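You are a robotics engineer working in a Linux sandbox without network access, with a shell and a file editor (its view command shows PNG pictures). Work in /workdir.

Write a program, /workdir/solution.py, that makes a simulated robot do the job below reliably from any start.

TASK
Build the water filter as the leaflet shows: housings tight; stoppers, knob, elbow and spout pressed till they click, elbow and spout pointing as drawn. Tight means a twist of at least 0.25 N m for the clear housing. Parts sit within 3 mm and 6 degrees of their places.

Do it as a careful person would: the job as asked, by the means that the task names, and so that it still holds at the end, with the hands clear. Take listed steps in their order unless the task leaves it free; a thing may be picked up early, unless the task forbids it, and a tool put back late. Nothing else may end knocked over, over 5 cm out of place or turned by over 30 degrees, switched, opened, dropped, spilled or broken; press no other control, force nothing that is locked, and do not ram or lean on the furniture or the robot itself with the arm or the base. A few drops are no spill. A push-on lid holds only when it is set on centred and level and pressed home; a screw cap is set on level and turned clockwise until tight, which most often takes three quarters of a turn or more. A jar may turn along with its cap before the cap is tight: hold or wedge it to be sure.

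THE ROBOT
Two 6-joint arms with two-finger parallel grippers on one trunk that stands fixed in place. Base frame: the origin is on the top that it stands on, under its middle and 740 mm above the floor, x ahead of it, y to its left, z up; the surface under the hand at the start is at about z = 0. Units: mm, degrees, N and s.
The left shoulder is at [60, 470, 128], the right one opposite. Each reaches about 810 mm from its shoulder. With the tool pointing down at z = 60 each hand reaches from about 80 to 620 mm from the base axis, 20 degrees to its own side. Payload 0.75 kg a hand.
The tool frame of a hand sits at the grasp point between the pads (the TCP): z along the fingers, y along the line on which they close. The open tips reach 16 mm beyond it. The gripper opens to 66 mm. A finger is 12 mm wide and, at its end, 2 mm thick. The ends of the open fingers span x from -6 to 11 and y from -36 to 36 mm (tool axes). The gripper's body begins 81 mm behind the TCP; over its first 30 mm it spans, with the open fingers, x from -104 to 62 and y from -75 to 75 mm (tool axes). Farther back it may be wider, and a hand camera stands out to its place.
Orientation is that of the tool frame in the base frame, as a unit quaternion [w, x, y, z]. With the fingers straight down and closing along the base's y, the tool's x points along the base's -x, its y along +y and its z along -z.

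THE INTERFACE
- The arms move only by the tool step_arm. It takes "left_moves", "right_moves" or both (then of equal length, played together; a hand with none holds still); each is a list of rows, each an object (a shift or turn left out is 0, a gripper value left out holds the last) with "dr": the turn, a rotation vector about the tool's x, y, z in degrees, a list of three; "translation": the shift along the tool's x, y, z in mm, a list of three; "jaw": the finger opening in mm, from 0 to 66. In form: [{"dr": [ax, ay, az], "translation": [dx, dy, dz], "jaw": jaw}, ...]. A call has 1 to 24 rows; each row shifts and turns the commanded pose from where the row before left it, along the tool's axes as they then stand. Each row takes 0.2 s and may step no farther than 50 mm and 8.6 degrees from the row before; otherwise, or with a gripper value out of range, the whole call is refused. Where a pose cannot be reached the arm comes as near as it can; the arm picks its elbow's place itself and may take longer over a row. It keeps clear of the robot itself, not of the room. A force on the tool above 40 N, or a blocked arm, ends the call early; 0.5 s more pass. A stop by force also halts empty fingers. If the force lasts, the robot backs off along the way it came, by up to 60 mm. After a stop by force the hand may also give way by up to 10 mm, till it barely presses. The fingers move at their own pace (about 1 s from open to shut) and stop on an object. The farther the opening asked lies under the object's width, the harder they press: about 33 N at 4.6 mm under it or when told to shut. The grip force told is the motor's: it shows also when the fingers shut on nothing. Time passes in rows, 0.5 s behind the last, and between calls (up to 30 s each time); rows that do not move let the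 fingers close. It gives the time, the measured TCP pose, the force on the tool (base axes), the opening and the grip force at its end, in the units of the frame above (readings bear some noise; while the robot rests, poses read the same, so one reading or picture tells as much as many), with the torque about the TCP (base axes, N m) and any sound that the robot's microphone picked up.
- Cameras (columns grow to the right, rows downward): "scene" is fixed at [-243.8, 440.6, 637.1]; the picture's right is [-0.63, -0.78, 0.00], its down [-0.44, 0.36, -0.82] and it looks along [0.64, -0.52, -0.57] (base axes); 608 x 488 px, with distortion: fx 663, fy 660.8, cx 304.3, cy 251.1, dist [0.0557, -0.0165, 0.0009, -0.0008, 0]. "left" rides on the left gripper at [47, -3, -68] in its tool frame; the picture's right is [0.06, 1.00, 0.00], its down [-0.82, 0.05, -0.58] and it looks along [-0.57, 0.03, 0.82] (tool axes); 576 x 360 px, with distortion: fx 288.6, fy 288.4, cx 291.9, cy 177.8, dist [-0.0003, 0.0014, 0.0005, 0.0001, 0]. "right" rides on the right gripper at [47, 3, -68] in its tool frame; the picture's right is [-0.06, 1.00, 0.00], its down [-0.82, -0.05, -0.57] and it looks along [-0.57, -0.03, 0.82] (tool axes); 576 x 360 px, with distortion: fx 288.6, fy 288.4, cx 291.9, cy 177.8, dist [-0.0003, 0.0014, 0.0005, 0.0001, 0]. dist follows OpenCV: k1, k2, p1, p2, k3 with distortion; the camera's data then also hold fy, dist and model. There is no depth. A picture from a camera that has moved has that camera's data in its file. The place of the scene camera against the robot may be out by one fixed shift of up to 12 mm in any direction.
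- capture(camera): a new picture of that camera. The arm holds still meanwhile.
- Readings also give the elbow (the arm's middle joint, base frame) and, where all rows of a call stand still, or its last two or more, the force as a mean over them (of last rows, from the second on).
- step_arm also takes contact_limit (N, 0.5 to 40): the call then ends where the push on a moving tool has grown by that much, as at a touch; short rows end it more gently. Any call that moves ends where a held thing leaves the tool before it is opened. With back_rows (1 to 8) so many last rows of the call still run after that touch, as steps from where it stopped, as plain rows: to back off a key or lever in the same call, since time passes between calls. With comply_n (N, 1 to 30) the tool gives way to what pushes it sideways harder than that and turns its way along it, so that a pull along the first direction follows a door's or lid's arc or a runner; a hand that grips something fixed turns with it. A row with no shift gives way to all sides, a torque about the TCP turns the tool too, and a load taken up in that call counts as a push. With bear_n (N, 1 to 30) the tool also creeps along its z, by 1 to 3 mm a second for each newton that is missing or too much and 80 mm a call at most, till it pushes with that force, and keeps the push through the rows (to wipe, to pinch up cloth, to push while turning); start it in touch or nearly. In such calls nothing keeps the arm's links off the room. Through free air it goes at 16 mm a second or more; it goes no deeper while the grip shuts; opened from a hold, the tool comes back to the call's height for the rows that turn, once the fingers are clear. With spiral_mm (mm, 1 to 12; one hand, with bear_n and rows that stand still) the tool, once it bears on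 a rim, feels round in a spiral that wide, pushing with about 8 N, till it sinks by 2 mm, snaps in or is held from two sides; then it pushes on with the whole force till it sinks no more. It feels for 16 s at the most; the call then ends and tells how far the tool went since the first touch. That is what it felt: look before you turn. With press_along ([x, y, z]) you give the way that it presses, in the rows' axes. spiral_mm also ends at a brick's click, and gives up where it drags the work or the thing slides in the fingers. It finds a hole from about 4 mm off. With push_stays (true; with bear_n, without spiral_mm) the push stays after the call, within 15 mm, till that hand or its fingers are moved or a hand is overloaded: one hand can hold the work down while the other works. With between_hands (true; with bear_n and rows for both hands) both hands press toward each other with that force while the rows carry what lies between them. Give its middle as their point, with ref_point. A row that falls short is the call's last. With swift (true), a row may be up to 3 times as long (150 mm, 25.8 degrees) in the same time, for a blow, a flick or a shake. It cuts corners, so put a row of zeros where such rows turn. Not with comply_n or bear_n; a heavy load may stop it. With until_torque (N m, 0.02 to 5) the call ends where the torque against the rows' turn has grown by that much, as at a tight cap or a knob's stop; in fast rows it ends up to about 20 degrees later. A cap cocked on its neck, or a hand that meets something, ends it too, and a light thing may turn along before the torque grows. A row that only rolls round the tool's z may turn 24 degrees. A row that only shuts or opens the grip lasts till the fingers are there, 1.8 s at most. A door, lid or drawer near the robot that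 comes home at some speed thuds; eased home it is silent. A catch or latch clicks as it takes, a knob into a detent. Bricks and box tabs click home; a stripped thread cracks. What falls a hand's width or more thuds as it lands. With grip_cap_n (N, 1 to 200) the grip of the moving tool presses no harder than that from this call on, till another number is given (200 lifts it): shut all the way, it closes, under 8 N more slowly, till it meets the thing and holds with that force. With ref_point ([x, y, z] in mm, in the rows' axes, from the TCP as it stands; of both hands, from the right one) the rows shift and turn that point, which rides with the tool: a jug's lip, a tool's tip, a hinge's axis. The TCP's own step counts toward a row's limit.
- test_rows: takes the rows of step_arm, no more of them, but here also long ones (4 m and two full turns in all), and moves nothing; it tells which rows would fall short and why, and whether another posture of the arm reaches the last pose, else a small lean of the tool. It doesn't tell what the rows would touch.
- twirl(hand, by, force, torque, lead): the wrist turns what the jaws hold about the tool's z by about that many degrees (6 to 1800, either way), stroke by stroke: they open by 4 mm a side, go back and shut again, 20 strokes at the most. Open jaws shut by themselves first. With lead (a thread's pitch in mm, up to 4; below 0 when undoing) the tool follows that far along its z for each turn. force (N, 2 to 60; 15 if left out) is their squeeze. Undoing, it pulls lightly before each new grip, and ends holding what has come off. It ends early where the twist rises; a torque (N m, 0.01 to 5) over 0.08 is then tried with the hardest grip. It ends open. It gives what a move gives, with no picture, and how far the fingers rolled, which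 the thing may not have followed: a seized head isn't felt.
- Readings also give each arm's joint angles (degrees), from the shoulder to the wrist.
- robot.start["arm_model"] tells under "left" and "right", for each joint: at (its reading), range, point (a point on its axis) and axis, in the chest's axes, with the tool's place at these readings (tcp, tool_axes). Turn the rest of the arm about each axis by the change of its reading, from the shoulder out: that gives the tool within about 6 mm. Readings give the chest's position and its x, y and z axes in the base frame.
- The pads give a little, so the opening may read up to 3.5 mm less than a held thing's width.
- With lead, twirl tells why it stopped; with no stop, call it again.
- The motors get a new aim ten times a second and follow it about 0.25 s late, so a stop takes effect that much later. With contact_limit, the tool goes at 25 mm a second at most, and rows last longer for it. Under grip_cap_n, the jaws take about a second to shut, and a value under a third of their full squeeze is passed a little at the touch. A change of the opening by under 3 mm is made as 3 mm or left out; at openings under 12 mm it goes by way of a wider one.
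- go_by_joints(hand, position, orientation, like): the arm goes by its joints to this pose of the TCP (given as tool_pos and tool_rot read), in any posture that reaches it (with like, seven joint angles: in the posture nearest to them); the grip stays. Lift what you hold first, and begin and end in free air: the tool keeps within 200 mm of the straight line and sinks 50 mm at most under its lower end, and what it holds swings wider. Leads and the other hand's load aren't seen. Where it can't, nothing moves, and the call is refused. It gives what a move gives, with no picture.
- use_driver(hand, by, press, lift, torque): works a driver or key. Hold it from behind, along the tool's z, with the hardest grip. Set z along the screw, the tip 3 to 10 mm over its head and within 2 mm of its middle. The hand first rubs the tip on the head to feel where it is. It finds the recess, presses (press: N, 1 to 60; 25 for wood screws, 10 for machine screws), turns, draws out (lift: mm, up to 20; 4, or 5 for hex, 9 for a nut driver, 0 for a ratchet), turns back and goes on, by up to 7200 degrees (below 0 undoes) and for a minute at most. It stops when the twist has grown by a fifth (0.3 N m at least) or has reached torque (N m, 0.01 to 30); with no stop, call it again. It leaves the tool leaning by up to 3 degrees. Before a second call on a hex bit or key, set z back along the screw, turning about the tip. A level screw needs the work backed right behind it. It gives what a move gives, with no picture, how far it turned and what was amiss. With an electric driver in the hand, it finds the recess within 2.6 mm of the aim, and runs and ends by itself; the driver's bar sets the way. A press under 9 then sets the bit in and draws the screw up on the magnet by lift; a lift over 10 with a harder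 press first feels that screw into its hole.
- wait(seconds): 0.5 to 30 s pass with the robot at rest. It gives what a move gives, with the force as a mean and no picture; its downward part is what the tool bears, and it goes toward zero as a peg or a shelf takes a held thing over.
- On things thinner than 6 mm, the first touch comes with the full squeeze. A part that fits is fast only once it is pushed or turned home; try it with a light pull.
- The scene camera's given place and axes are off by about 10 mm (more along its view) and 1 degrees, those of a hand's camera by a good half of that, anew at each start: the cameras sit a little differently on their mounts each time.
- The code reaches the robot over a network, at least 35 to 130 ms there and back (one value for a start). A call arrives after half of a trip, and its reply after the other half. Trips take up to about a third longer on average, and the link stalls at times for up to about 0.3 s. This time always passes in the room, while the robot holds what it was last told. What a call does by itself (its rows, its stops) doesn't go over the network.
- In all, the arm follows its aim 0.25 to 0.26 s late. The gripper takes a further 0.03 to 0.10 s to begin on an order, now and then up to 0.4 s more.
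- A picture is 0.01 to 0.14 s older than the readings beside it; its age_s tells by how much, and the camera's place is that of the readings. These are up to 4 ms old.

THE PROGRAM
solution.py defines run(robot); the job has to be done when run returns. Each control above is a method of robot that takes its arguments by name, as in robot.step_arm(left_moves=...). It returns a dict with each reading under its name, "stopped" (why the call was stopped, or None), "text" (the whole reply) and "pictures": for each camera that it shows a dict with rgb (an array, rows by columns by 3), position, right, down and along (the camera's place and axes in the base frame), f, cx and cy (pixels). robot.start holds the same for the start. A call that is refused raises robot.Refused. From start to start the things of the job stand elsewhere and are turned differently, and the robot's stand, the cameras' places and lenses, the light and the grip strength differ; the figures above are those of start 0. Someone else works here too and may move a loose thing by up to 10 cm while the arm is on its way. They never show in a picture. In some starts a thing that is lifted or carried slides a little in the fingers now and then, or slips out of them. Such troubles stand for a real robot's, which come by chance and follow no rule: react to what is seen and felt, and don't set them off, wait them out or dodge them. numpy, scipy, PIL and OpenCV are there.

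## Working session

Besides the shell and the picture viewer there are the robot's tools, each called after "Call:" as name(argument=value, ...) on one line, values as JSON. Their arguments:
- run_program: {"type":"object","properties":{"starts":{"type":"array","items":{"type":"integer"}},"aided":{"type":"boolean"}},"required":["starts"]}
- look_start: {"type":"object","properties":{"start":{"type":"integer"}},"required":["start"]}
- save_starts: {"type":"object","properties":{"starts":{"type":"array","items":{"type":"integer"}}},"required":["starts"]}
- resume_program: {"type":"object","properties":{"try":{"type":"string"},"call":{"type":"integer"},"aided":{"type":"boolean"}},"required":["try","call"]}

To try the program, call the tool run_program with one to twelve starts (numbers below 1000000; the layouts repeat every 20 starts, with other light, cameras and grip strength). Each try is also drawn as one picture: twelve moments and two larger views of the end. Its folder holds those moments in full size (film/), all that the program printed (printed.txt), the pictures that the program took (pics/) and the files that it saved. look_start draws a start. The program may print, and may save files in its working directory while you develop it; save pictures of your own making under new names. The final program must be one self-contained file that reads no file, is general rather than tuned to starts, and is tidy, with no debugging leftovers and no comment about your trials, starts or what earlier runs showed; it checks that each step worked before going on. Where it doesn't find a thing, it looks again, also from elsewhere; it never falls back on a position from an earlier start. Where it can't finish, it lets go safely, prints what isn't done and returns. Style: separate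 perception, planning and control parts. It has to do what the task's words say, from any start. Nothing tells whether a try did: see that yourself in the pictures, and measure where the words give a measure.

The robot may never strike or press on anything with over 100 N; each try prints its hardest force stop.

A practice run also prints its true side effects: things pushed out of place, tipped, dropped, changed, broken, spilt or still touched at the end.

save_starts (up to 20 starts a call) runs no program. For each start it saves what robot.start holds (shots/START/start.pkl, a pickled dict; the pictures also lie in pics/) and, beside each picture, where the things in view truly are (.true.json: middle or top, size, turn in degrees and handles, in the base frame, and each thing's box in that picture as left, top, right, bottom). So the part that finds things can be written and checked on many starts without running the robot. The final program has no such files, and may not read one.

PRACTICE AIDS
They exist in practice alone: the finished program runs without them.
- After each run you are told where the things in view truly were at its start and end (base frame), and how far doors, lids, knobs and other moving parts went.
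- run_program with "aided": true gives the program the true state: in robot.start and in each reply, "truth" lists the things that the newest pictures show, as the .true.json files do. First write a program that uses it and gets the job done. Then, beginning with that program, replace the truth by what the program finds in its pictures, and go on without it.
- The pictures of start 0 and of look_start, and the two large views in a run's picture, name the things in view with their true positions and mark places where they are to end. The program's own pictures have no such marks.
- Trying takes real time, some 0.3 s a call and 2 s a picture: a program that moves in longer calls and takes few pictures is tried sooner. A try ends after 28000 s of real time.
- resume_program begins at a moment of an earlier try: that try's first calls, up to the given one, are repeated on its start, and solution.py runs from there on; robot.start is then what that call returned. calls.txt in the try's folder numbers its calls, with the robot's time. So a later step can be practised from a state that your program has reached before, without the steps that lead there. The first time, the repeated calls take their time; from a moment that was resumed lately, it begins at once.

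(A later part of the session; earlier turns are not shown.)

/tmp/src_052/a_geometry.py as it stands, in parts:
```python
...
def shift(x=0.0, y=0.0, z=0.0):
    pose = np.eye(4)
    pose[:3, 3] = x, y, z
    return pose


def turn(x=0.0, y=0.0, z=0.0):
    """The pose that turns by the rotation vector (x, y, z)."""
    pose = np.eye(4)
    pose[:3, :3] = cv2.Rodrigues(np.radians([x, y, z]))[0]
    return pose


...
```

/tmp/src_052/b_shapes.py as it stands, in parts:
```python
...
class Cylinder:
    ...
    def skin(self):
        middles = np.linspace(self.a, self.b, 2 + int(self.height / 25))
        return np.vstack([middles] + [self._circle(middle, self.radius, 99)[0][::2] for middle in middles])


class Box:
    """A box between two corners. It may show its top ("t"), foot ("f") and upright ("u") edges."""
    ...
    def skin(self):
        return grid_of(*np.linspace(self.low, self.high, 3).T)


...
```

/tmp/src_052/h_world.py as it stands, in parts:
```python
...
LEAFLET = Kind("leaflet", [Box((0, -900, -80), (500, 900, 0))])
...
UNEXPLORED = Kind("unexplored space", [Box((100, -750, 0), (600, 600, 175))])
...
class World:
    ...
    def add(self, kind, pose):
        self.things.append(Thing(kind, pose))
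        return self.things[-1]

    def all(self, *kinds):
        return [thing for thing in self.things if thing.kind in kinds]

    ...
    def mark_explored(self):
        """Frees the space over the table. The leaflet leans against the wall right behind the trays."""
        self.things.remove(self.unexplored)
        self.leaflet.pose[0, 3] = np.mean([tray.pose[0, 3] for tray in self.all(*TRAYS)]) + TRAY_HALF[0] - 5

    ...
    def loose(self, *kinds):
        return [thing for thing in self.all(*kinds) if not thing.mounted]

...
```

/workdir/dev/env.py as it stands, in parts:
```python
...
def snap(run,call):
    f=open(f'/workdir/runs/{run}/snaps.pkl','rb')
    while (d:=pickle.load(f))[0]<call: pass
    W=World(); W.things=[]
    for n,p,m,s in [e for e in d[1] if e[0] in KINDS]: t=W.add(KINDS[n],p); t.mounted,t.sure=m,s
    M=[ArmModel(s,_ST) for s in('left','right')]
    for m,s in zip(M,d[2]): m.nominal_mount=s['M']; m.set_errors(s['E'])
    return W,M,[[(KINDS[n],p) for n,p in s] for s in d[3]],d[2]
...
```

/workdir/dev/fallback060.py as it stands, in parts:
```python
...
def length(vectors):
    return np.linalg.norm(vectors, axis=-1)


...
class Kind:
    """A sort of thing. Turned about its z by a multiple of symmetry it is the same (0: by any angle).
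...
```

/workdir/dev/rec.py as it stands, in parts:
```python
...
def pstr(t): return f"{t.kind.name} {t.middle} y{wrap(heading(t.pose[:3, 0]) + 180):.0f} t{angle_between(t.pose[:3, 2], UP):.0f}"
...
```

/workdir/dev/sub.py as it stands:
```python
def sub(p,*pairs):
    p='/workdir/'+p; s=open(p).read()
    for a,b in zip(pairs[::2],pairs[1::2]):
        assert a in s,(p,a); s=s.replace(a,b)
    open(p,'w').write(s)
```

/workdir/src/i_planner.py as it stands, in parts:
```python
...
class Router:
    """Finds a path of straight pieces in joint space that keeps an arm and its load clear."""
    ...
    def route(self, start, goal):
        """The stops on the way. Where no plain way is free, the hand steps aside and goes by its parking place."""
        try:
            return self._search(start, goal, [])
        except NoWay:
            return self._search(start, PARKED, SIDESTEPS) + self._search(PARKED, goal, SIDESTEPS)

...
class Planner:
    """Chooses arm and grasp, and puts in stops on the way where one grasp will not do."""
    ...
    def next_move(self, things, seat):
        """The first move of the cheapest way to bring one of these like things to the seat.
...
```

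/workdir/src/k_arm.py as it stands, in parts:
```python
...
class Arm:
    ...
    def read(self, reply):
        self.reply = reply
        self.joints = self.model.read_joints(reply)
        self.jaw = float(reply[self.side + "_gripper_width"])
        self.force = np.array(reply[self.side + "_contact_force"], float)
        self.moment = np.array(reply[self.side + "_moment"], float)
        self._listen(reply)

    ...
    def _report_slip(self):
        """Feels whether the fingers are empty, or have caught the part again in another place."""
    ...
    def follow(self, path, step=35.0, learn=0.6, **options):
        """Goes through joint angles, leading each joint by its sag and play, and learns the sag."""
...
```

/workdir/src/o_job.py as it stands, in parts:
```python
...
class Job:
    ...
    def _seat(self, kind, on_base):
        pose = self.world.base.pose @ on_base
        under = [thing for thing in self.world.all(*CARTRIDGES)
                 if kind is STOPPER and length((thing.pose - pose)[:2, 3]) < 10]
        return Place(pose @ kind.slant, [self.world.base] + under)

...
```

```bash
cd /workdir && tail -18 runs/065_start351/calls.txt | tr '\n' ';'; sed -n 1,40p dev/rec.py | cut -c1-220; cat > dev/exp.py <<'E'
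def run(robot):
    def show(tag, r):
        tr = [{k: v for k, v in t.items() if k not in ('name','box','size')} for t in r.get('truth', []) if 'housing' in t.get('name', '')]
        print(tag, r['time'], r['right_tool_pos'], r['right_gripper_width'], r['right_gripper_force'], r['right_contact_force'], r['stopped'], str(tr[-1:])[:300])
    show('start', robot.start)
    r = robot.wait(seconds=1); show('wait', r)
E
```

```text
509 803.8 s step_arm;510 804.8 s step_arm;511 807.5 s step_arm;512 812.1 s step_arm;513 815.4 s step_arm;514 815.5 s capture;515 816.4 s step_arm;516 817.2 s step_arm;517 818.0 s step_arm;518 818.8 s step_arm;519 819.6 s step_arm;520 821.8 s step_arm;521 822.5 s step_arm;522 823.4 s step_arm;523 825.0 s step_arm;524 826.3 s step_arm;525 827.1 s step_arm;526 831.7 s step_arm;

# ---- dev recorder ----
import pickle as _pickle, time as _time, traceback as _tb, sys as _sys, json as _json
np.set_printoptions(precision=1, suppress=True, linewidth=220)
_LOG = open('log.txt', 'w'); _VIEWS = open('views.pkl', 'wb'); _N = dict(calls=0, views=0, t=0, truth=None)
def log(*a):
    print(f"[{_N['calls']}]", *[round(float(x), 2) if isinstance(x, (float, np.floating)) else x for x in a], file=_LOG); _LOG.flush()
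class Rec:
    def __init__(s, robot): s._r = robot; s.start = robot.start; s.Refused = robot.Refused; s.truth = robot.start.get('truth')
    def __getattr__(s, name):
        def call(**kw):
            if _N['calls'] > MAX_CALLS: raise RuntimeError('too many calls')
            r = getattr(s._r, name)(**kw); _N['calls'] += 1; s.truth = _N['truth'] = r.get('truth'); _N['t'] = r.get('time', _N['t'])
            if name == 'capture':
                s.pic = list(r['pictures'].values())[0]
                if 'heard' in r.get('text', ''): log('CAPTURE', r['text'][:300])
            else:
                extra = [l for l in r['text'].split('\n') if l and not l.startswith(('left_', 'right_', 'chest', 'time', 'left joints allow', 'right joints allow', 'truth', 'stops so far'))]
                if extra or r['stopped']: log('<<', ' | '.join(extra)[:170])
            return r
        return call
def _wrap(owner, name, after=None, before=None):
    f = owner[name] if isinstance(owner, dict) else getattr(owner, name)
    def g(*a, **k):
        if before: before(*a, **k)
        r = f(*a, **k)
        if after: after(r, *a, **k)
        return r
    if isinstance(owner, dict): owner[name] = g
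    else: setattr(owner, name, staticmethod(g) if isinstance(owner.__dict__[name], staticmethod) else g)
def _looked(v, self):
    v.number = _N['views']; _N['views'] += 1; pic = dict(self.robot.pic); pic['rgb'] = cv2.imencode('.jpg', np.asarray(pic['rgb']), [cv2.IMWRITE_JPEG_QUALITY, 98, cv2.IMWRITE_JPEG_SAMPLING_FACTOR, cv2.IMWRITE_JPEG_SAMPLI
    _pickle.dump(dict(n=v.number, call=_N['calls'], tag=_sys._getframe(2).f_code.co_name, side=self.side, pic=pic, joints=v.joints, jaw=v.jaw, errors=self.model.errors.copy(), mount0=self.model.nominal_mount, truth=self.
                      load=self.held and (self.held.kind.name, self.in_hand), world=[(t.kind.name, t.pose.copy()) for t in W.things if t is not self.held and t.kind.rests]), _VIEWS); _VIEWS.flush()
_wrap(Arm, 'look', _looked)
_TN = {'white cartridge': 'sediment', 'black cartridge': 'carbon', 'orange cartridge': 'ceramic'}
def tstr(t):
    c = sorted([u for u in _N['truth'] or [] if _TN.get(t.kind.name, t.kind.name) in u['name']], key=lambda u: length(u['centre'] - t.middle))
    return f"TRUE {np.array(c[0]['centre'])} y{c[0]['yaw']} t{c[0]['tilt']}" if c else ''
```

View /workdir/runs/065_start351/film.png

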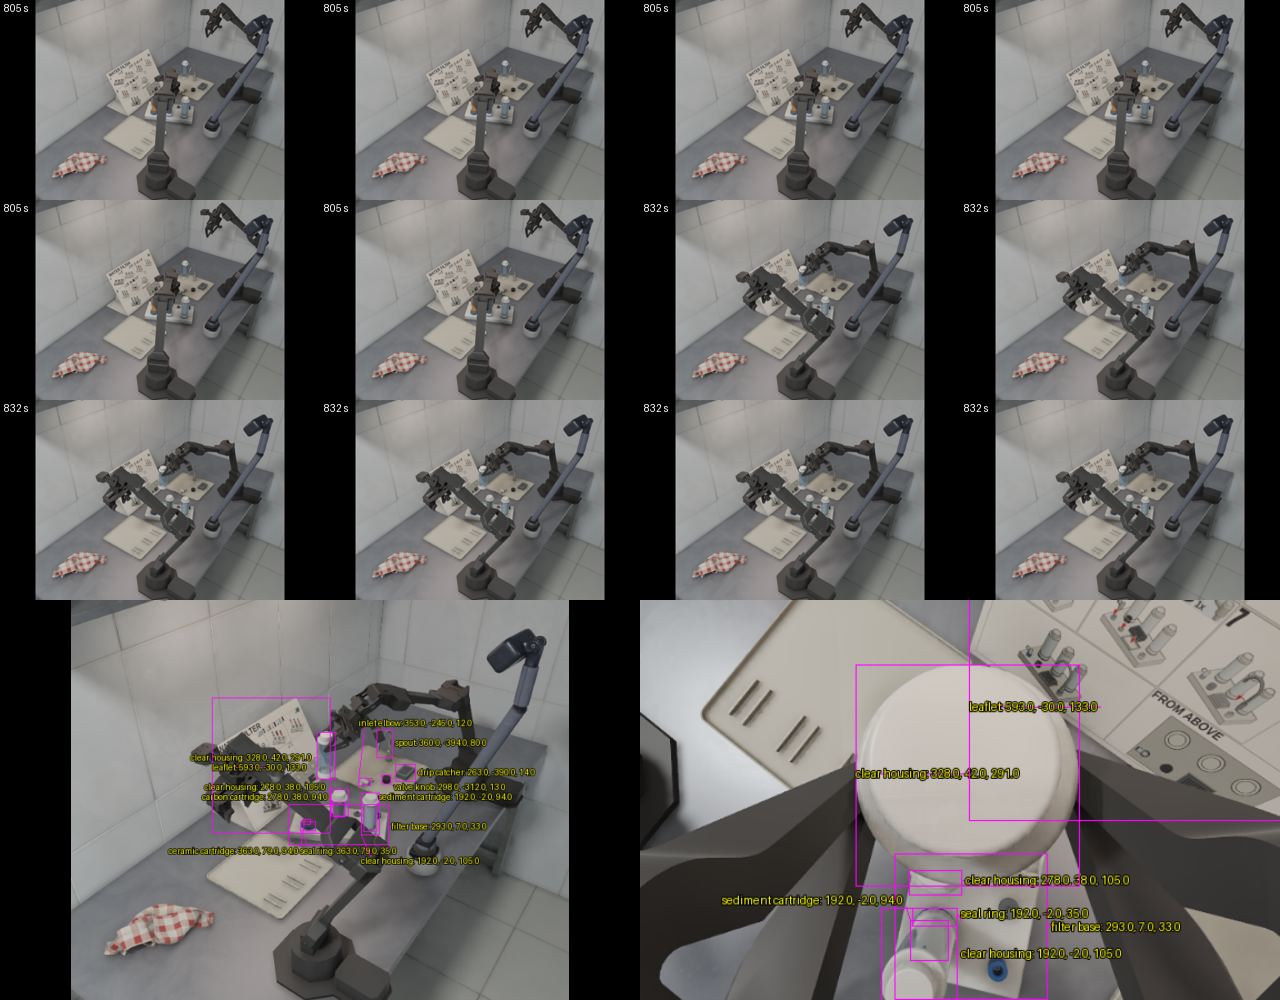

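```bash
cd /workdir && : > dev/exp.py; sed -n 1,164p src/h_world.py
```

```text
# =============================================================================
# Planning, part one: what stands where, and how near an arm comes to it.
# =============================================================================

FINGER_TIP = 15.7
TABLE_GIVE = 2.0
FAR_ENOUGH = 30.0
LEAFLET = Kind("leaflet", [Box((0, -900, -80), (500, 900, 0))])
TRUNK = Kind("trunk", [post(0, 0, 0, 900, 65)] + [post(60, y, 0, 95, 125) for y in (-470, 470)])
PARKED_ARM = [Box((-130, -60, -60), (60, 60, 350)), Box((-130, -75, 235), (380, 75, 520))]
HAND_SOLIDS = [Box((-6, -9, -10), (12, 9, 16)), Box((-20, -24, -40), (18, 24, -10)),
               Box((-26, -38, -73), (26, 38, -40)), Box((-18, -75, -98), (18, 75, -73)),
               Box((18, -18, -98), (64, 18, -68)), Box((-108, -26, -136), (30, 26, -95))]
UNEXPLORED = Kind("unexplored space", [Box((100, -750, 0), (600, 600, 175))])


class Thing:
    """One part, tray or obstacle. It is mounted once it sits on the base, and sure while its pose is trusted."""

    def __init__(self, kind, pose):
        self.kind, self.pose = kind, pose
        self.mounted, self.clicked, self.sure = False, False, True

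    @property
    def middle(self):
        return apply(self.pose, (self.kind.bounds.low + self.kind.bounds.high) / 2)


class World:
    """All things that have been found. Until the table is explored, the space over it counts as taken."""

    def __init__(self):
        self.things, self.still_arms = [Thing(TRUNK, np.eye(4))], []
        self.unexplored = self.add(UNEXPLORED, np.eye(4))
        self.leaflet = self.add(LEAFLET, shift(450) @ turn(y=-58))

    def add(self, kind, pose):
        self.things.append(Thing(kind, pose))
        return self.things[-1]

    def all(self, *kinds):
        return [thing for thing in self.things if thing.kind in kinds]

    @property
    def base(self):
        return self.all(BASE)[0]

    def mark_explored(self):
        """Frees the space over the table. The leaflet leans against the wall right behind the trays."""
        self.things.remove(self.unexplored)
        self.leaflet.pose[0, 3] = np.mean([tray.pose[0, 3] for tray in self.all(*TRAYS)]) + TRAY_HALF[0] - 5

    def move(self, moved, pose):
        """Gives a thing a new pose. Trays and base stay level, and the base takes along what is mounted on it."""
        change = (pose if moved.kind.pinches else self.at_rest(moved.kind, pose)) @ inverse(moved.pose)
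        for thing in self.things:
            if thing is moved or (thing.mounted and moved.kind is BASE):
                thing.pose = change @ thing.pose

    def floor(self, points):
        """The height of the table, tray or base under each point."""
        heights = np.zeros(np.shape(points)[:-1])
        for thing in self.all(*TRAYS, BASE):
            half, top = (BASE_HALF, DECK) if thing.kind is BASE else (TRAY_HALF, TRAY_TOP)
            heights = np.where((np.abs(apply(inverse(thing.pose), points)[..., :2]) < half).all(-1), top, heights)
        return heights

    def at_rest(self, kind, pose):
        """The pose nearest to this one in which such a thing rests flat on a floor or rack."""
        rest = min(kind.rests, key=lambda rest: angle_between(rest[2, :3], pose[2, :3]))
        middle, up = Thing(kind, pose).middle, pose[:3, :3] @ rest[2, :3]
        level = shift(*middle) @ turn(*unit(np.cross(up, UP)) * angle_between(up, UP)) @ shift(*-middle) @ pose
        floors = [self.floor(middle) if kind.pinches else 0.0] + [RING_RACKS[0][2], NECK_TOP] * (kind is RING)
        level[2, 3] = rest[2, 3] + min(floors, key=lambda floor: abs(floor + rest[2, 3] - level[2, 3]))
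        return level

    def sunk(self, kind, pose):
        """How deep a pose that is measured too low would put a part in its floor."""
        skin = apply(pose, kind.skin)
        return np.clip(self.floor(skin.mean(0)) - skin[:, 2].min(), 0, 5)

    def seats(self, kind):
        return [self.base.pose @ seat for step in STEPS for part, seat in step if part is kind]

    def blockers(self, *skip):
        """The things that may hide others."""
        return [thing for thing in self.all(BASE, *PARTS) + self.still_arms if thing not in skip]

    def loose(self, *kinds):
        return [thing for thing in self.all(*kinds) if not thing.mounted]

    def gaps(self, balls, skip=None, floor=True):
        """The free space round each ball (x, y, z, radius), up to FAR_ENOUGH. It may leave out the floors."""
        points, radii = balls[..., :3].reshape(-1, 3), balls[..., 3].ravel()
        gaps = np.full(len(points), FAR_ENOUGH)
        if floor:
            gaps = np.minimum(gaps, points[:, 2] + TABLE_GIVE - radii)
        for thing in self.things + self.still_arms:
            if thing is skip:
                continue
            bounds = thing.kind.bounds
            top = apply(thing.pose, bounds.skin())[:, 2].max()
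            near = np.flatnonzero(points[:, 2] - radii < top + gaps)
            local = apply(inverse(thing.pose), points[near])
            close = bounds.distance(local) - radii[near] < gaps[near]
            near, local = near[close], local[close]
            if len(near):
                solids = [solid for solid in thing.kind.solids if floor or solid is not TRAY_SOLIDS[0]]
                gaps[near] = np.minimum(gaps[near], distance_to(solids, local) - radii[near])
        return gaps.reshape(balls.shape[:-1])

    def depth_of(self, thing, pose):
        """How far the thing has to rise from this pose to be free of all that is round it."""
        rises = np.arange(0.0, 160.0, 4.0)
        points = apply(pose, thing.kind.skin) + rises[:, None, None] * UP
        free = self.gaps(as_balls(points), thing).min(1) > 3.5
        return max(0.0, rises[free.argmax()] - 4.0)


def arm_as_thing(model, joints):
    """An arm that holds still, as a thing in the way and in the sight of the other one."""
    links = model.links(joints)
    line = [apply(inverse(links[5]), links[number][:3, 3]) for number in (1, 2, 4)] + [(0, 0, -136)]
    return Thing(Kind("arm", HAND_SOLIDS + [Cylinder(a, b, 55) for a, b in zip(line, line[1:])]), links[5])


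def as_balls(points, radius=0.0):
    return np.concatenate([points, np.full(np.shape(points)[:-1] + (1,), radius)], -1)


def finger_balls():
    """Balls along the four long edges of a finger; y counts outward from the pad."""
    balls = []
    for back in (0.8, 5, 10, 16, 23, 31, 40, 50, 60):
        radius = 0.9 + 0.1 * back
        balls += [(x, y, FINGER_TIP - back, radius)
                  for x in (-1.8 - 0.36 * back + radius, 8.3 + 0.2 * back - radius)
                  for y in (0.1 * back + radius, 2.0 + 0.44 * back - radius)]
    return np.array(balls + [(16, 20, -53, 13), (-16, 20, -53, 14), (8, 28, -66, 14), (-16, 30, -66, 16)])


FINGER_BALLS = finger_balls()
PALM_BALLS = np.array(
    [(x, y, -85.5, 13) for x in (-6, 6) for y in range(-63, 64, 14)]
    + [(*corner, 5) for corner in grid_of((-14, 14), (-71, 71), (-94, -77))]
    + [(51, y, -83, 17) for y in (-8, 8)] + [(x, y, -113, 23) for x in (-91, -72) for y in (-6, 6)]
    + [(28, 0, -98, 18), (-13, 0, -118, 36), (0, 0, -155, 40), (0, 0, -195, 42)], float)
LINK_BALLS = {1: np.array([(0, 0, 160, 45), (0, 0, 225, 45), (15, 0, 290, 50)], float),
              2: np.array([(0, 0, z, 45) for z in range(0, 300, 45)], float)}


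def hand_balls(jaw):
    finger = FINGER_BALLS + (0, jaw / 2, 0, 0)
    return np.vstack([finger, finger * (1, -1, 1, 1), PALM_BALLS])


def carried(poses, balls):
    """These balls as each of many poses carries them."""
    points = balls[:, :3] @ np.swapaxes(poses[..., :3, :3], -1, -2) + poses[..., None, :3, 3]
    return np.concatenate([points, np.broadcast_to(balls[:, 3:], points.shape[:-1] + (1,))], -1)
```

```bash
cd /workdir && python3 - <<'E'
import glob,json,re,collections
seen=collections.defaultdict(dict); names=set()
for f in glob.glob('shots/*/pics/*.true.json')+glob.glob('shots/*/*.true.json'):
    s=int(f.split('/')[1]); d=json.load(open(f))
    d=d if isinstance(d,list) else d.get('things',d)
    for t in d:
        names.add(t['name'])
        if t['name'] in('leaflet',) : seen[s%20]['L']=(t.get('centre'),t.get('size'),t.get('yaw'),t.get('tilt'))
        if 'tray' in t['name']: seen[s%20]['T%d'%(t['centre'][1]>0)]=t['centre'][:2]
print(names)
for s in sorted(seen): print(s,seen[s])
E
cat > dev/t2.py <<'E'
import pickle,glob
done=set()
for f in sorted(glob.glob('runs/0[56]*/views.pkl'),reverse=True):
    s=int(f.split('start')[1].split('/')[0])%20
    if s in done: continue
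    fh=open(f,'rb'); L=None;T={};N=set()
    try:
        for k in range(24):
            d=pickle.load(fh)
            for t in d['truth'] or []:
                if t['name']=='leaflet': L=(t['centre'],t.get('size'),t['yaw'],t['tilt'])
                if 'tray' in t['name']: T[t['centre'][1]>0]=t['centre'][:2]
                N.add(t['name'])
    except Exception as e: continue
    tr=[p[:2,3] for n,p in d['world'] if 'tray' in n]
    if L and len(tr)==2: done.add(s); print(s,L,(L[0][:2]-(tr[0]+tr[1])/2).round(),[n for n in N if n.split()[-1] not in 'base ring cartridge catcher stopper housing elbow knob spout tray leaflet'])
E
python3 dev/t2.py
```

```text
{'filter base', 'valve knob', 'clear housing', 'carbon cartridge', 'seal ring', 'drip catcher', 'inlet elbow', 'spout', 'green stopper', 'sediment cartridge', 'ceramic cartridge'}
18 ([593.0, -130.0, 133.0], [420.0, 193.0, 265.0], -90.0, 0) [247. -20.] []
13 ([650.0, -72.0, 133.0], [420.0, 193.0, 265.0], -90.0, 0) [254.   9.] []
10 ([643.0, -30.0, 133.0], [420.0, 193.0, 265.0], -90.0, 0) [253. -12.] []
0 ([643.0, -130.0, 133.0], [420.0, 193.0, 265.0], -90.0, 0) [247.   2.] []
```

```bash
cd /workdir && grep -n "leaflet\|LEAFLET\|unexplored" src/*.py dev/rec.py dev/env.py | cut -c1-150; python3 - <<'E'
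exec(open('/workdir/dev/sub.py').read())
sub('src/h_world.py','''LEAFLET = Kind("leaflet", [Box((0, -900, -80), (500, 900, 0))])
''','''LEAFLET = Kind("leaflet", [Box((0, -250, -160), (500, 250, 0))], slant=turn(y=-58))
WALL = Kind("wall", [Box((0, -900, 0), (80, 900, 700))])
LEAFLET_DEPTH = 190.0
''','''        self.unexplored = self.add(UNEXPLORED, np.eye(4))
        self.leaflet = self.add(LEAFLET, shift(450) @ turn(y=-58))
''','''        self.add(UNEXPLORED, np.eye(4))
        for y in (-500, 0, 500):
            self.add(LEAFLET, shift(450, y) @ LEAFLET.slant)
''','''        self.things.remove(self.unexplored)
        self.leaflet.pose[0, 3] = np.mean([tray.pose[0, 3] for tray in self.all(*TRAYS)]) + TRAY_HALF[0] - 5
''','''        self.things = [thing for thing in self.things if thing.kind not in (UNEXPLORED, LEAFLET)]
        foot = shift(*np.mean([tray.pose[:2, 3] for tray in self.all(*TRAYS)], axis=0)) @ shift(TRAY_HALF[0] - 5)
        self.add(LEAFLET, foot @ LEAFLET.slant)
        self.add(WALL, foot @ shift(LEAFLET_DEPTH))
''')
E
grep -n "class Box" -A32 src/b_shapes.py | grep -n "skin" -A6; grep -n "def shift" -A4 src/a_geometry.py
cat > dev/t1.py <<'E'
exec(open('/workdir/dev/env.py').read())
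import time
for run,c in (('063_start351',594),('064_start351',575)):
    W,M,steps,_=snap(run,c); W.mark_explored(); kind,on=[s for s in steps if s][0][0]
    J=Job.__new__(Job); J.world=W; seat=J._seat(kind,on); t=time.time()
    try: m=Planner(W,M).next_move(W.loose(kind),seat); print(kind.name,m.start[:3,3],m.side,m.hold.lean,m.cost,m.end[:3,3],m.end[2,2],time.time()-t)
    except NoWay as e: print(e)
print(len(WALL.skin),len(WALL.bounds.skin()))
E
python3 dev/t1.py
```

```text
src/c_parts.py:148:# The leaflet, step by step: kinds of parts and their seats in the frame of the base.
src/h_world.py:10:LEAFLET = Kind("leaflet", [Box((0, -900, -80), (500, 900, 0))])
src/h_world.py:16:UNEXPLORED = Kind("unexplored space", [Box((100, -750, 0), (600, 600, 175))])
src/h_world.py:36:        self.unexplored = self.add(UNEXPLORED, np.eye(4))
src/h_world.py:37:        self.leaflet = self.add(LEAFLET, shift(450) @ turn(y=-58))
src/h_world.py:51:        """Frees the space over the table. The leaflet leans against the wall right behind the trays."""
src/h_world.py:52:        self.things.remove(self.unexplored)
src/h_world.py:53:        self.leaflet.pose[0, 3] = np.mean([tray.pose[0, 3] for tray in self.all(*TRAYS)]) + TRAY_HALF[0] - 5
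src/o_job.py:4:# The job: the leaflet's steps in their order, each checked before the next.
31:114-    def skin(self):
32-115-        return grid_of(*np.linspace(self.low, self.high, 3).T)
33-116-
19:def shift(x=0.0, y=0.0, z=0.0):
20-    pose = np.eye(4)
21-    pose[:3, 3] = x, y, z
22-    return pose
23-
housing [ 608.86 -539.57   23.93] right -40 9.687717454629114 [359.95  75.95  46.  ] 0.9999999999999998 0.3926982879638672
no grasp brings the housing to its seat
27 27
```

```bash
cd /workdir && cat > dev/exp_caught.py <<'E'
# practice only: pretends that a part has slipped and was caught again
_travel = Rig.travel; _DROPPED = set(); _RNG = np.random.default_rng()
def _slipping(self, arm, joints):
    t = arm.held
    if t and t.kind not in _DROPPED and _sys._getframe(1).f_code.co_name == 'put' and _RNG.random() < P_DROP:
        _DROPPED.add(t.kind)
        stop = Router(self.world, arm.model, arm.balls, t).route(arm.goal, joints)[0]
        way = length((stop - arm.goal) * (9, 7, 6, 3, 4, 1.8))
        arm.follow([arm.goal + (stop - arm.goal) * min(1, _RNG.uniform(10, 90) / way)], 40.0)
        log('DROP pretended', pstr(t)); arm._report_slip()
    return _travel(self, arm, joints)
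Rig.travel = _slipping
E
(cat dev/exp_caught.py; echo P_DROP=0.15) > dev/exp.py
```

```text
(no output)
```

Call:
run_program(starts=[358,359,360,361,362,363,370,371], aided=true)

```text
start 358: the program ran to its end; ended at 1794 s after 1151 calls; force stops 0; side effects: none; picture: runs/066_start358/film.png
truly, at the start (base frame, mm): filter base middle [368.0, -138.0, 33.0], turned -78.0 degrees; seal ring middle [254.0, 310.0, 14.0], turned -89.0 degrees; sediment cartridge middle [433.0, 145.0, 49.0], turned -89.0 degrees; seal ring middle [255.0, 226.0, 14.0], turned -89.0 degrees; carbon cartridge middle [431.0, 313.0, 49.0], turned -89.0 degrees; seal ring middle [256.0, 142.0, 14.0], turned -89.0 degrees; ceramic cartridge middle [432.0, 229.0, 49.0], turned -89.0 degrees; drip catcher middle [263.0, -490.0, 14.0], turned -90.0 degrees; green stopper middle [351.0, 312.0, 13.0], turned -89.0 degrees; clear housing middle [446.0, -366.0, 72.0], turned -90.0 degrees; green stopper middle [376.0, 217.0, 13.0], turned -94.0 degrees; clear housing middle [446.0, -450.0, 72.0], turned -90.0 degrees; green stopper middle [342.0, 83.0, 9.0], turned 79.0 degrees; clear housing middle [446.0, -534.0, 72.0], turned -90.0 degrees; inlet elbow middle [315.0, -507.0, 12.0], turned -64.0 degrees; valve knob middle [296.0, -379.0, 13.0], turned -81.0 degrees
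truly, at the end (base frame, mm): filter base middle [369.0, -137.0, 33.0], turned -78.0 degrees; seal ring middle [422.0, -223.0, 35.0], turned 57.0 degrees; sediment cartridge middle [384.0, -37.0, 94.0], turned -153.0 degrees; seal ring middle [384.0, -38.0, 35.0], turned 23.0 degrees; carbon cartridge middle [402.0, -131.0, 94.0], turned 12.0 degrees; seal ring middle [403.0, -130.0, 34.0], turned -64.0 degrees; ceramic cartridge middle [421.0, -224.0, 94.0], turned -168.0 degrees; drip catcher middle [332.0, -176.0, 42.0], turned 102.0 degrees; clear housing middle [421.0, -223.0, 105.0], turned -169.0 degrees; green stopper middle [384.0, -37.0, 140.0], turned 97.0 degrees; clear housing middle [402.0, -130.0, 105.0], turned -177.0 degrees; green stopper middle [402.0, -131.0, 140.0], turned -139.0 degrees; clear housing middle [383.0, -37.0, 105.0], turned -173.0 degrees; inlet elbow middle [300.0, -22.0, 52.0], turned -78.0 degrees; valve knob middle [315.0, -95.0, 46.0], turned 140.0 degrees; spout middle [341.0, -220.0, 110.0], turned -78.0 degrees

start 359: the program ran to its end; ended at 2000 s after 1170 calls; force stops 0; side effects: none; picture: runs/066_start359/film.png
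truly, at the start (base frame, mm): filter base middle [297.0, -82.0, 33.0], turned -165.0 degrees; seal ring middle [266.0, 274.0, 14.0], turned -90.0 degrees; sediment cartridge middle [443.0, 106.0, 49.0], turned -90.0 degrees; seal ring middle [266.0, 190.0, 14.0], turned -90.0 degrees; carbon cartridge middle [443.0, 274.0, 49.0], turned -90.0 degrees; seal ring middle [266.0, 106.0, 14.0], turned -90.0 degrees; ceramic cartridge middle [443.0, 190.0, 49.0], turned -90.0 degrees; drip catcher middle [257.0, -451.0, 14.0], turned 71.0 degrees; green stopper middle [363.0, 274.0, 13.0], turned -90.0 degrees; clear housing middle [446.0, -366.0, 72.0], turned -90.0 degrees; green stopper middle [361.0, 82.0, 13.0], turned -60.0 degrees; clear housing middle [446.0, -450.0, 72.0], turned -90.0 degrees; green stopper middle [320.0, 203.0, 13.0], turned 163.0 degrees; clear housing middle [446.0, -534.0, 72.0], turned -90.0 degrees; inlet elbow middle [398.0, -341.0, 12.0], turned -93.0 degrees; valve knob middle [297.0, -339.0, 13.0], turned 123.0 degrees
truly, at the end (base frame, mm): filter base middle [295.0, -88.0, 33.0], turned -166.0 degrees; seal ring middle [211.0, -144.0, 34.0], turned 165.0 degrees; sediment cartridge middle [395.0, -98.0, 94.0], turned -180.0 degrees; seal ring middle [395.0, -98.0, 35.0], turned 42.0 degrees; carbon cartridge middle [304.0, -120.0, 94.0], turned -120.0 degrees; seal ring middle [304.0, -120.0, 34.0], turned -136.0 degrees; ceramic cartridge middle [211.0, -143.0, 94.0], turned -134.0 degrees; drip catcher middle [255.0, -52.0, 42.0], turned -167.0 degrees; clear housing middle [303.0, -121.0, 105.0], turned -110.0 degrees; clear housing middle [211.0, -143.0, 105.0], turned -16.0 degrees; green stopper middle [211.0, -143.0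, 140.0], turned -107.0 degrees; clear housing middle [396.0, -98.0, 105.0], turned -140.0 degrees; inlet elbow middle [408.0, -15.0, 52.0], turned -167.0 degrees; valve knob middle [335.0, -33.0, 46.0], turned 168.0 degrees; spout middle [211.0, -64.0, 110.0], turned -168.0 degrees; parts tray middle [344.0, -449.0, 12.0], turned -91.0 degrees

start 360: the program ran to its end; ended at 1734 s after 1077 calls; force stops 0; side effects: none; picture: runs/066_start360/film.png
truly, at the start (base frame, mm): filter base middle [365.0, -134.0, 33.0], turned 110.0 degrees; seal ring middle [316.0, 274.0, 14.0], turned -90.0 degrees; sediment cartridge middle [493.0, 106.0, 49.0], turned -90.0 degrees; seal ring middle [316.0, 190.0, 14.0], turned -90.0 degrees; carbon cartridge middle [493.0, 274.0, 49.0], turned -90.0 degrees; seal ring middle [316.0, 106.0, 14.0], turned -90.0 degrees; ceramic cartridge middle [493.0, 190.0, 49.0], turned -90.0 degrees; drip catcher middle [354.0, -493.0, 14.0], turned -111.0 degrees; green stopper middle [413.0, 274.0, 13.0], turned -90.0 degrees; clear housing middle [496.0, -366.0, 72.0], turned -90.0 degrees; green stopper middle [379.0, 174.0, 13.0], turned -43.0 degrees; clear housing middle [496.0, -450.0, 72.0], turned -90.0 degrees; green stopper middle [402.0, 233.0, 13.0], turned 163.0 degrees; clear housing middle [496.0, -534.0, 72.0], turned -90.0 degrees; inlet elbow middle [383.0, -362.0, 12.0], turned 178.0 degrees; valve knob middle [313.0, -375.0, 13.0], turned -90.0 degrees
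truly, at the end (base frame, mm): filter base middle [365.0, -134.0, 33.0], turned 110.0 degrees; seal ring middle [333.0, -145.0, 35.0], turned -26.0 degrees; sediment cartridge middle [365.0, -235.0, 94.0], turned 130.0 degrees; seal ring middle [301.0, -57.0, 35.0], turned -93.0 degrees; carbon cartridge middle [333.0, -146.0, 94.0], turned -45.0 degrees; seal ring middle [365.0, -234.0, 35.0], turned 124.0 degrees; ceramic cartridge middle [301.0, -56.0, 94.0], turned -176.0 degrees; drip catcher middle [396.0, -90.0, 42.0], turned 110.0 degrees; green stopper middle [301.0, -56.0, 140.0], turned 64.0 degrees; clear housing middle [300.0, -56.0, 105.0], turned 34.0 degrees; clear housing middle [365.0, -235.0, 105.0], turned -101.0 degrees; green stopper middle [333.0, -146.0, 140.0], turned 19.0 degrees; clear housing middle [333.0, -146.0, 105.0], turned -90.0 degrees; inlet elbow middle [449.0, -238.0, 52.0], turned 110.0 degrees; valve knob middle [424.0, -168.0, 46.0], turned -70.0 degrees; spout middle [381.0, -47.0, 110.0], turned 110.0 degrees

start 361: the program ran to its end; ended at 1772 s after 1037 calls; force stops 0; side effects: none; picture: runs/066_start361/film.png
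truly, at the start (base frame, mm): filter base middle [268.0, -112.0, 33.0], turned 153.0 degrees; seal ring middle [259.0, 275.0, 14.0], turned -90.0 degrees; sediment cartridge middle [435.0, 106.0, 49.0], turned -90.0 degrees; seal ring middle [258.0, 191.0, 14.0], turned -90.0 degrees; carbon cartridge middle [436.0, 274.0, 49.0], turned -90.0 degrees; seal ring middle [258.0, 107.0, 14.0], turned -90.0 degrees; ceramic cartridge middle [435.0, 190.0, 49.0], turned -90.0 degrees; drip catcher middle [258.0, -471.0, 14.0], turned -170.0 degrees; green stopper middle [356.0, 275.0, 13.0], turned -90.0 degrees; clear housing middle [443.0, -363.0, 72.0], turned -90.0 degrees; green stopper middle [375.0, 224.0, 13.0], turned 143.0 degrees; clear housing middle [443.0, -447.0, 72.0], turned -90.0 degrees; green stopper middle [341.0, 146.0, 13.0], turned 38.0 degrees; clear housing middle [442.0, -531.0, 72.0], turned -90.0 degrees; inlet elbow middle [379.0, -332.0, 14.0], turned -55.0 degrees; valve knob middle [294.0, -377.0, 13.0], turned -105.0 degrees
truly, at the end (base frame, mm): filter base middle [269.0, -112.0, 33.0], turned 153.0 degrees; seal ring middle [169.0, -100.0, 35.0], turned 63.0 degrees; sediment cartridge middle [337.0, -185.0, 94.0], turned -102.0 degrees; seal ring middle [254.0, -143.0, 35.0], turned 47.0 degrees; carbon cartridge middle [253.0, -142.0, 94.0], turned -134.0 degrees; seal ring middle [338.0, -185.0, 35.0], turned 122.0 degrees; ceramic cartridge middle [169.0, -99.0, 94.0], turned 166.0 degrees; drip catcher middle [263.0, -59.0, 42.0], turned 153.0 degrees; green stopper middle [169.0, -99.0, 140.0], turned 77.0 degrees; clear housing middle [338.0, -186.0, 105.0], turned 134.0 degrees; green stopper middle [253.0, -142.0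, 140.0], turned -64.0 degrees; clear housing middle [169.0, -100.0, 105.0], turned -13.0 degrees; green stopper middle [337.0, -185.0, 140.0], turned -37.0 degrees; clear housing middle [253.0, -143.0, 105.0], turned 58.0 degrees; inlet elbow middle [401.0, -130.0, 52.0], turned 153.0 degrees; valve knob middle [335.0, -97.0, 46.0], turned 4.0 degrees

start 362: the program ran to its end; ended at 1671 s after 1032 calls; force stops 0; side effects: none; picture: runs/066_start362/film.png
truly, at the start (base frame, mm): filter base middle [378.0, -105.0, 33.0], turned 3.0 degrees; seal ring middle [303.0, 331.0, 14.0], turned -87.0 degrees; sediment cartridge middle [488.0, 172.0, 49.0], turned -87.0 degrees; seal ring middle [307.0, 247.0, 14.0], turned -87.0 degrees; carbon cartridge middle [480.0, 340.0, 49.0], turned -87.0 degrees; seal ring middle [311.0, 163.0, 14.0], turned -87.0 degrees; ceramic cartridge middle [484.0, 256.0, 49.0], turned -87.0 degrees; drip catcher middle [309.0, -410.0, 14.0], turned -17.0 degrees; green stopper middle [400.0, 336.0, 13.0], turned -87.0 degrees; clear housing middle [496.0, -316.0, 72.0], turned -90.0 degrees; green stopper middle [320.0, 98.0, 12.0], turned -175.0 degrees; clear housing middle [496.0, -400.0, 72.0], turned -90.0 degrees; green stopper middle [428.0, 227.0, 13.0], turned -122.0 degrees; clear housing middle [496.0, -484.0, 72.0], turned -90.0 degrees; inlet elbow middle [423.0, -283.0, 14.0], turned -17.0 degrees; valve knob middle [313.0, -325.0, 13.0], turned -90.0 degrees
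truly, at the end (base frame, mm): filter base middle [374.0, -109.0, 33.0], turned 1.0 degrees; seal ring middle [372.0, -76.0, 34.0], turned 80.0 degrees; sediment cartridge middle [279.0, -78.0, 94.0], turned -161.0 degrees; seal ring middle [278.0, -77.0, 35.0], turned 49.0 degrees; carbon cartridge middle [374.0, -76.0, 94.0], turned -146.0 degrees; seal ring middle [468.0, -72.0, 34.0], turned -70.0 degrees; ceramic cartridge middle [468.0, -73.0, 94.0], turned 122.0 degrees; drip catcher middle [405.0, -153.0, 42.0], turned -179.0 degrees; clear housing middle [373.0, -75.0, 105.0], turned -140.0 degrees; green stopper middle [468.0, -73.0, 140.0], turned 5.0 degrees; clear housing middle [468.0, -73.0, 105.0], turned 173.0 degrees; clear housing middle [278.0, -78.0, 105.0], turned -109.0 degrees; inlet elbow middle [249.0, -157.0, 52.0], turned 2.0 degrees; valve knob middle [323.0, -155.0, 46.0], turned 31.0 degrees; spout middle [451.0, -153.0, 110.0], turned 3.0 degrees; parts tray middle [397.0, -400.0, 12.0], turned -90.0 degrees

start 363: the program ran to its end; ended at 1918 s after 1155 calls; force stops 0; side effects: none; picture: runs/066_start363/film.png
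truly, at the start (base frame, mm): filter base middle [353.0, -4.0, 33.0], turned 169.0 degrees; seal ring middle [309.0, 391.0, 14.0], turned -90.0 degrees; sediment cartridge middle [485.0, 222.0, 49.0], turned -90.0 degrees; seal ring middle [309.0, 307.0, 14.0], turned -90.0 degrees; carbon cartridge middle [486.0, 390.0, 49.0], turned -90.0 degrees; seal ring middle [308.0, 223.0, 14.0], turned -90.0 degrees; ceramic cartridge middle [486.0, 306.0, 49.0], turned -90.0 degrees; drip catcher middle [323.0, -356.0, 14.0], turned 152.0 degrees; green stopper middle [406.0, 390.0, 13.0], turned -90.0 degrees; clear housing middle [493.0, -261.0, 72.0], turned -90.0 degrees; green stopper middle [415.0, 151.0, 9.0], turned -179.0 degrees; clear housing middle [494.0, -345.0, 72.0], turned -90.0 degrees; green stopper middle [384.0, 335.0, 13.0], turned 139.0 degrees; clear housing middle [494.0, -429.0, 72.0], turned -90.0 degrees; inlet elbow middle [415.0, -293.0, 12.0], turned -52.0 degrees; valve knob middle [352.0, -278.0, 13.0], turned 77.0 degrees
truly, at the end (base frame, mm): filter base middle [352.0, -6.0, 33.0], turned 169.0 degrees; seal ring middle [252.0, -20.0, 35.0], turned 19.0 degrees; sediment cartridge middle [439.0, -57.0, 94.0], turned -131.0 degrees; seal ring middle [345.0, -39.0, 35.0], turned 49.0 degrees; carbon cartridge middle [345.0, -39.0, 94.0], turned -146.0 degrees; seal ring middle [437.0, -57.0, 35.0], turned 79.0 degrees; ceramic cartridge middle [252.0, -20.0, 94.0], turned -132.0 degrees; drip catcher middle [331.0, 44.0, 42.0], turned 169.0 degrees; clear housing middle [252.0, -20.0, 105.0], turned -31.0 degrees; clear housing middle [438.0, -57.0, 105.0], turned 60.0 degrees; clear housing middle [345.0, -39.0, 105.0], turned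 16.0 degrees; inlet elbow middle [484.0, 13.0, 52.0], turned 169.0 degrees; valve knob middle [411.0, 27.0, 46.0], turned 21.0 degrees; spout middle [286.0, 53.0, 110.0], turned 169.0 degrees; parts tray middle [394.0, -345.0, 12.0], turned -90.0 degrees; parts tray middle [391.0, 306.0, 6.0], turned -90.0 degrees

start 370: the program ran to its end; ended at 1975 s after 1213 calls; force stops 0; side effects: none; picture: runs/066_start370/film.png
truly, at the start (base frame, mm): filter base middle [345.0, -45.0, 33.0], turned 150.0 degrees; seal ring middle [301.0, 395.0, 14.0], turned -88.0 degrees; sediment cartridge middle [484.0, 233.0, 49.0], turned -88.0 degrees; seal ring middle [304.0, 311.0, 14.0], turned -88.0 degrees; carbon cartridge middle [478.0, 401.0, 49.0], turned -88.0 degrees; seal ring middle [307.0, 228.0, 14.0], turned -88.0 degrees; ceramic cartridge middle [481.0, 317.0, 49.0], turned -88.0 degrees; drip catcher middle [329.0, -247.0, 14.0], turned -2.0 degrees; green stopper middle [398.0, 399.0, 13.0], turned -88.0 degrees; clear housing middle [496.0, -266.0, 72.0], turned -90.0 degrees; green stopper middle [373.0, 269.0, 13.0], turned 8.0 degrees; clear housing middle [496.0, -350.0, 72.0], turned -90.0 degrees; green stopper middle [416.0, 266.0, 13.0], turned -22.0 degrees; clear housing middle [496.0, -434.0, 72.0], turned -90.0 degrees; inlet elbow middle [434.0, -281.0, 12.0], turned 6.0 degrees; valve knob middle [368.0, -386.0, 13.0], turned 167.0 degrees
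truly, at the end (base frame, mm): filter base middle [346.0, -45.0, 33.0], turned 151.0 degrees; seal ring middle [329.0, -75.0, 35.0], turned 78.0 degrees; sediment cartridge middle [411.0, -122.0, 94.0], turned 122.0 degrees; seal ring middle [412.0, -122.0, 34.0], turned -27.0 degrees; carbon cartridge middle [329.0, -75.0, 94.0], turned -133.0 degrees; seal ring middle [246.0, -28.0, 34.0], turned -43.0 degrees; ceramic cartridge middle [246.0, -29.0, 94.0], turned -131.0 degrees; drip catcher middle [341.0, 8.0, 42.0], turned 151.0 degrees; clear housing middle [329.0, -75.0, 105.0], turned -108.0 degrees; clear housing middle [246.0, -28.0, 105.0], turned -4.0 degrees; clear housing middle [412.0, -122.0, 105.0], turned -170.0 degrees; inlet elbow middle [478.0, -69.0, 52.0], turned 151.0 degrees; valve knob middle [413.0, -33.0, 46.0], turned 2.0 degrees; spout middle [301.0, 31.0, 110.0], turned 151.0 degrees; parts tray middle [397.0, -348.0, 12.0], turned -90.0 degrees; parts tray middle [386.0, 314.0, 6.0], turned -88.0 degrees

start 371: the program ran to its end; ended at 1468 s after 928 calls; force stops 0; side effects: none; picture: runs/066_start371/film.png
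truly, at the start (base frame, mm): filter base middle [293.0, 7.0, 33.0], turned 26.0 degrees; seal ring middle [266.0, 374.0, 14.0], turned -90.0 degrees; sediment cartridge middle [443.0, 206.0, 49.0], turned -90.0 degrees; seal ring middle [266.0, 290.0, 14.0], turned -90.0 degrees; carbon cartridge middle [443.0, 374.0, 49.0], turned -90.0 degrees; seal ring middle [266.0, 206.0, 14.0], turned -90.0 degrees; ceramic cartridge middle [443.0, 290.0, 49.0], turned -90.0 degrees; drip catcher middle [263.0, -390.0, 14.0], turned -90.0 degrees; green stopper middle [363.0, 374.0, 13.0], turned -90.0 degrees; clear housing middle [446.0, -266.0, 72.0], turned -90.0 degrees; green stopper middle [334.0, 327.0, 13.0], turned 64.0 degrees; clear housing middle [446.0, -350.0, 72.0], turned -90.0 degrees; green stopper middle [331.0, 231.0, 13.0], turned -13.0 degrees; clear housing middle [446.0, -434.0, 72.0], turned -90.0 degrees; inlet elbow middle [353.0, -245.0, 12.0], turned 6.0 degrees; valve knob middle [298.0, -312.0, 13.0], turned 121.0 degrees
truly, at the end (base frame, mm): filter base middle [291.0, 7.0, 33.0], turned 26.0 degrees; seal ring middle [363.0, 79.0, 35.0], turned 27.0 degrees; sediment cartridge middle [191.0, -3.0, 94.0], turned -124.0 degrees; seal ring middle [192.0, -4.0, 35.0], turned -15.0 degrees; carbon cartridge middle [276.0, 37.0, 94.0], turned 138.0 degrees; seal ring middle [278.0, 38.0, 35.0], turned 27.0 degrees; ceramic cartridge middle [362.0, 79.0, 94.0], turned -108.0 degrees; drip catcher middle [337.0, -20.0, 42.0], turned -154.0 degrees; clear housing middle [191.0, -4.0, 105.0], turned 67.0 degrees; clear housing middle [277.0, 37.0, 105.0], turned 99.0 degrees; clear housing middle [362.0, 78.0, 105.0], turned 80.0 degrees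; inlet elbow middle [196.0, -88.0, 52.0], turned 26.0 degrees; valve knob middle [264.0, -55.0, 46.0], turned -62.0 degrees; spout middle [379.0, 0.0, 110.0], turned 26.0 degrees; parts tray middle [345.0, -351.0, 12.0], turned -91.0 degrees; parts tray middle [348.0, 290.0, 6.0], turned -90.0 degrees
```

```bash
cd /workdir; cat > dev/sum.sh <<'E'
for d in runs/$1_*; do echo "== $d snaps $(grep -c 'heard.*snap' $d/log.txt)"; grep "FAILURE\|BLOCKED\|POKE\|SEARCH\|DROP\|stopped in" $d/log.txt | grep -v "torque grew" | cut -c1-160; done
E
sh dev/sum.sh 066
```

```text
== runs/066_start358 snaps 6
[155] DROP pretended ring [210.3  -6.1   3.2] y15 t0
[156] FAILURE Stopped('the ring has slipped in the fingers') ['_bring', 'put', '_slipping', '_report_slip']
[332] DROP pretended orange cartridge [194.7  -5.   46. ] y120 t0
[333] FAILURE Stopped('the orange cartridge has slipped in the fingers') ['_bring', 'put', '_slipping', '_report_slip']
[477] DROP pretended stopper [354.8 313.6  13.5] y105 t0
[478] FAILURE Stopped('the stopper has slipped in the fingers') ['_bring', 'put', '_slipping', '_report_slip']
[691] DROP pretended housing [ 451.1 -449.9   70.8] y135 t1
[692] FAILURE Stopped('the housing has slipped in the fingers') ['_bring', 'put', '_slipping', '_report_slip']
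[855]   lower BLOCKED [-0.4 -0.7  4. ] f [-7.4 -5.4  5.3]
== runs/066_start359 snaps 6
[60] DROP pretended ring [265.  108.   13.8] y30 t0
[61] FAILURE Stopped('the ring has slipped in the fingers') ['_bring', 'put', '_slipping', '_report_slip']
[98] FAILURE Failure('the ring has moved') ['_bring', 'take', '_grip']
[182] FAILURE Failure('the ring has moved') ['_bring', 'take', '_grip']
[606] DROP pretended housing [ 452.3 -449.7   69.7] y-180 t1
[607] FAILURE Stopped('the housing has slipped in the fingers') ['_bring', 'put', '_slipping', '_report_slip']
[863]   lower BLOCKED [ 1.2  1.3 13.7] f [ 0.2 -0.4 11.7]
[949] DROP pretended spout [ 366.3 -493.1   77.5] y-90 t4
[950] FAILURE Stopped('the spout has slipped in the fingers') ['_bring', 'put', '_slipping', '_report_slip']
[964]   lower BLOCKED [ 1.8  2.7 20.3] f [ 8.6 -0.6 10. ]
[992] FAILURE Failure('the spout has moved') ['_bring', 'take', '_grip']
[1017] FAILURE Failure('the spout has moved') ['_bring', 'take', '_grip']
[1042] FAILURE Failure('the spout has moved') ['_bring', 'take', '_grip']
[1066] FAILURE Failure('the spout has moved') ['_bring', 'take', '_grip']
== runs/066_start360 snaps 6
[129] DROP pretended ring [315.5 189.6  13.4] y180 t0
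[130] FAILURE Stopped('the ring has slipped in the fingers') ['_bring', 'put', '_slipping', '_report_slip']
[309] DROP pretended stopper [378.  173.5  13.3] y45 t0
[310] FAILURE Stopped('the stopper has slipped in the fingers') ['_bring', 'put', '_slipping', '_report_slip']
== runs/066_start361 snaps 6
[214] DROP pretended orange cartridge [438.1 191.7  49.3] y165 t0
[215] FAILURE Stopped('the orange cartridge has slipped in the fingers') ['_bring', 'put', '_slipping', '_report_slip']
[355] DROP pretended stopper [358.4 275.5  13.6] y120 t0
[356] FAILURE Stopped('the stopper has slipped in the fingers') ['_bring', 'put', '_slipping', '_report_slip']
[853] DROP pretended spout [ 364.6 -489.2   78.3] y-90 t4
[854] FAILURE Stopped('the spout has slipped in the fingers') ['_bring', 'put', '_slipping', '_report_slip']
[901] FAILURE Failure('the spout has moved') ['_bring', 'take', '_grip']
[926] FAILURE Failure('the spout has moved') ['_bring', 'take', '_grip']
== runs/066_start362 snaps 6
[625] DROP pretended drip catcher [ 311.7 -409.3   13.9] y-17 t0
[626] FAILURE Stopped('the drip catcher has slipped in the fingers') ['_bring', 'put', '_slipping', '_report_slip']
[688] FAILURE Lost('the knob is not where it was') ['_bring', 'take', '_grip']
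[688] SEARCH knob [ 315.5 -324.2   12.8] y180 t0 TRUE [ 342. -381.   13.] y-92.0 t0
[723] DROP pretended knob [ 360.6 -411.    13.7] y-45 t0
[724] FAILURE Stopped('the knob has slipped in the fingers') ['_bring', 'put', '_slipping', '_report_slip']
[850] DROP pretended elbow [ 120.9 -171.4    9. ] y150 t93
[851] FAILURE Stopped('the elbow has slipped in the fingers') ['_bring', 'put', '_slipping', '_report_slip']
== runs/066_start363 snaps 6
[216] DROP pretended orange cartridge [486.3 303.9  49.8] y150 t0
[217] FAILURE Stopped('the orange cartridge has slipped in the fingers') ['_bring', 'put', '_slipping', '_report_slip']
[349] DROP pretended stopper [415.2 149.4   9.7] y-90 t0
[350] FAILURE Stopped('the stopper has slipped in the fingers') ['_bring', 'put', '_slipping', '_report_slip']
[545]   lower BLOCKED [-0.8 -6.6 47.7] f [12.  15.9  4.8]
[758] DROP pretended drip catcher [135.7  27.   10.2] y-120 t0
[759] FAILURE Stopped('the drip catcher has slipped in the fingers') ['_bring', 'put', '_slipping', '_report_slip']
[873] DROP pretended knob [164.9  42.5  10.9] y-30 t1
[874] FAILURE Stopped('the knob has slipped in the fingers') ['_bring', 'put', '_slipping', '_report_slip']
== runs/066_start370 snaps 6
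[62] DROP pretended ring [297.6 396.5  13.9] y-150 t0
[63] FAILURE Stopped('the ring has slipped in the fingers') ['_bring', 'put', '_slipping', '_report_slip']
[201] DROP pretended white cartridge [480.5 234.3  49.9] y-105 t0
[202] FAILURE Stopped('the white cartridge has slipped in the fingers') ['_bring', 'put', '_slipping', '_report_slip']
[855] DROP pretended elbow [ 432.4 -280.6   12.8] y5 t90
[856] FAILURE Stopped('the elbow has slipped in the fingers') ['_bring', 'put', '_slipping', '_report_slip']
[1040] FAILURE NoWay('the right arm cannot reach the pose') ['_bring', 'put', '_aim', 'joints_for']
[1041] DROP pretended spout [ 409.7 -393.9   77.6] y-90 t4
[1063]   lower BLOCKED [ 1.7  0.9 21.2] f [ -1.1 -12.3   4.6]
== runs/066_start371 snaps 6
[197] DROP pretended orange cartridge [438.8 287.4  49.2] y150 t0
[198] FAILURE Stopped('the orange cartridge has slipped in the fingers') ['_bring', 'put', '_slipping', '_report_slip']
[529] DROP pretended housing [ 446.6 -438.3   71.2] y-105 t0
[530] FAILURE Stopped('the housing has slipped in the fingers') ['_bring', 'put', '_slipping', '_report_slip']
```

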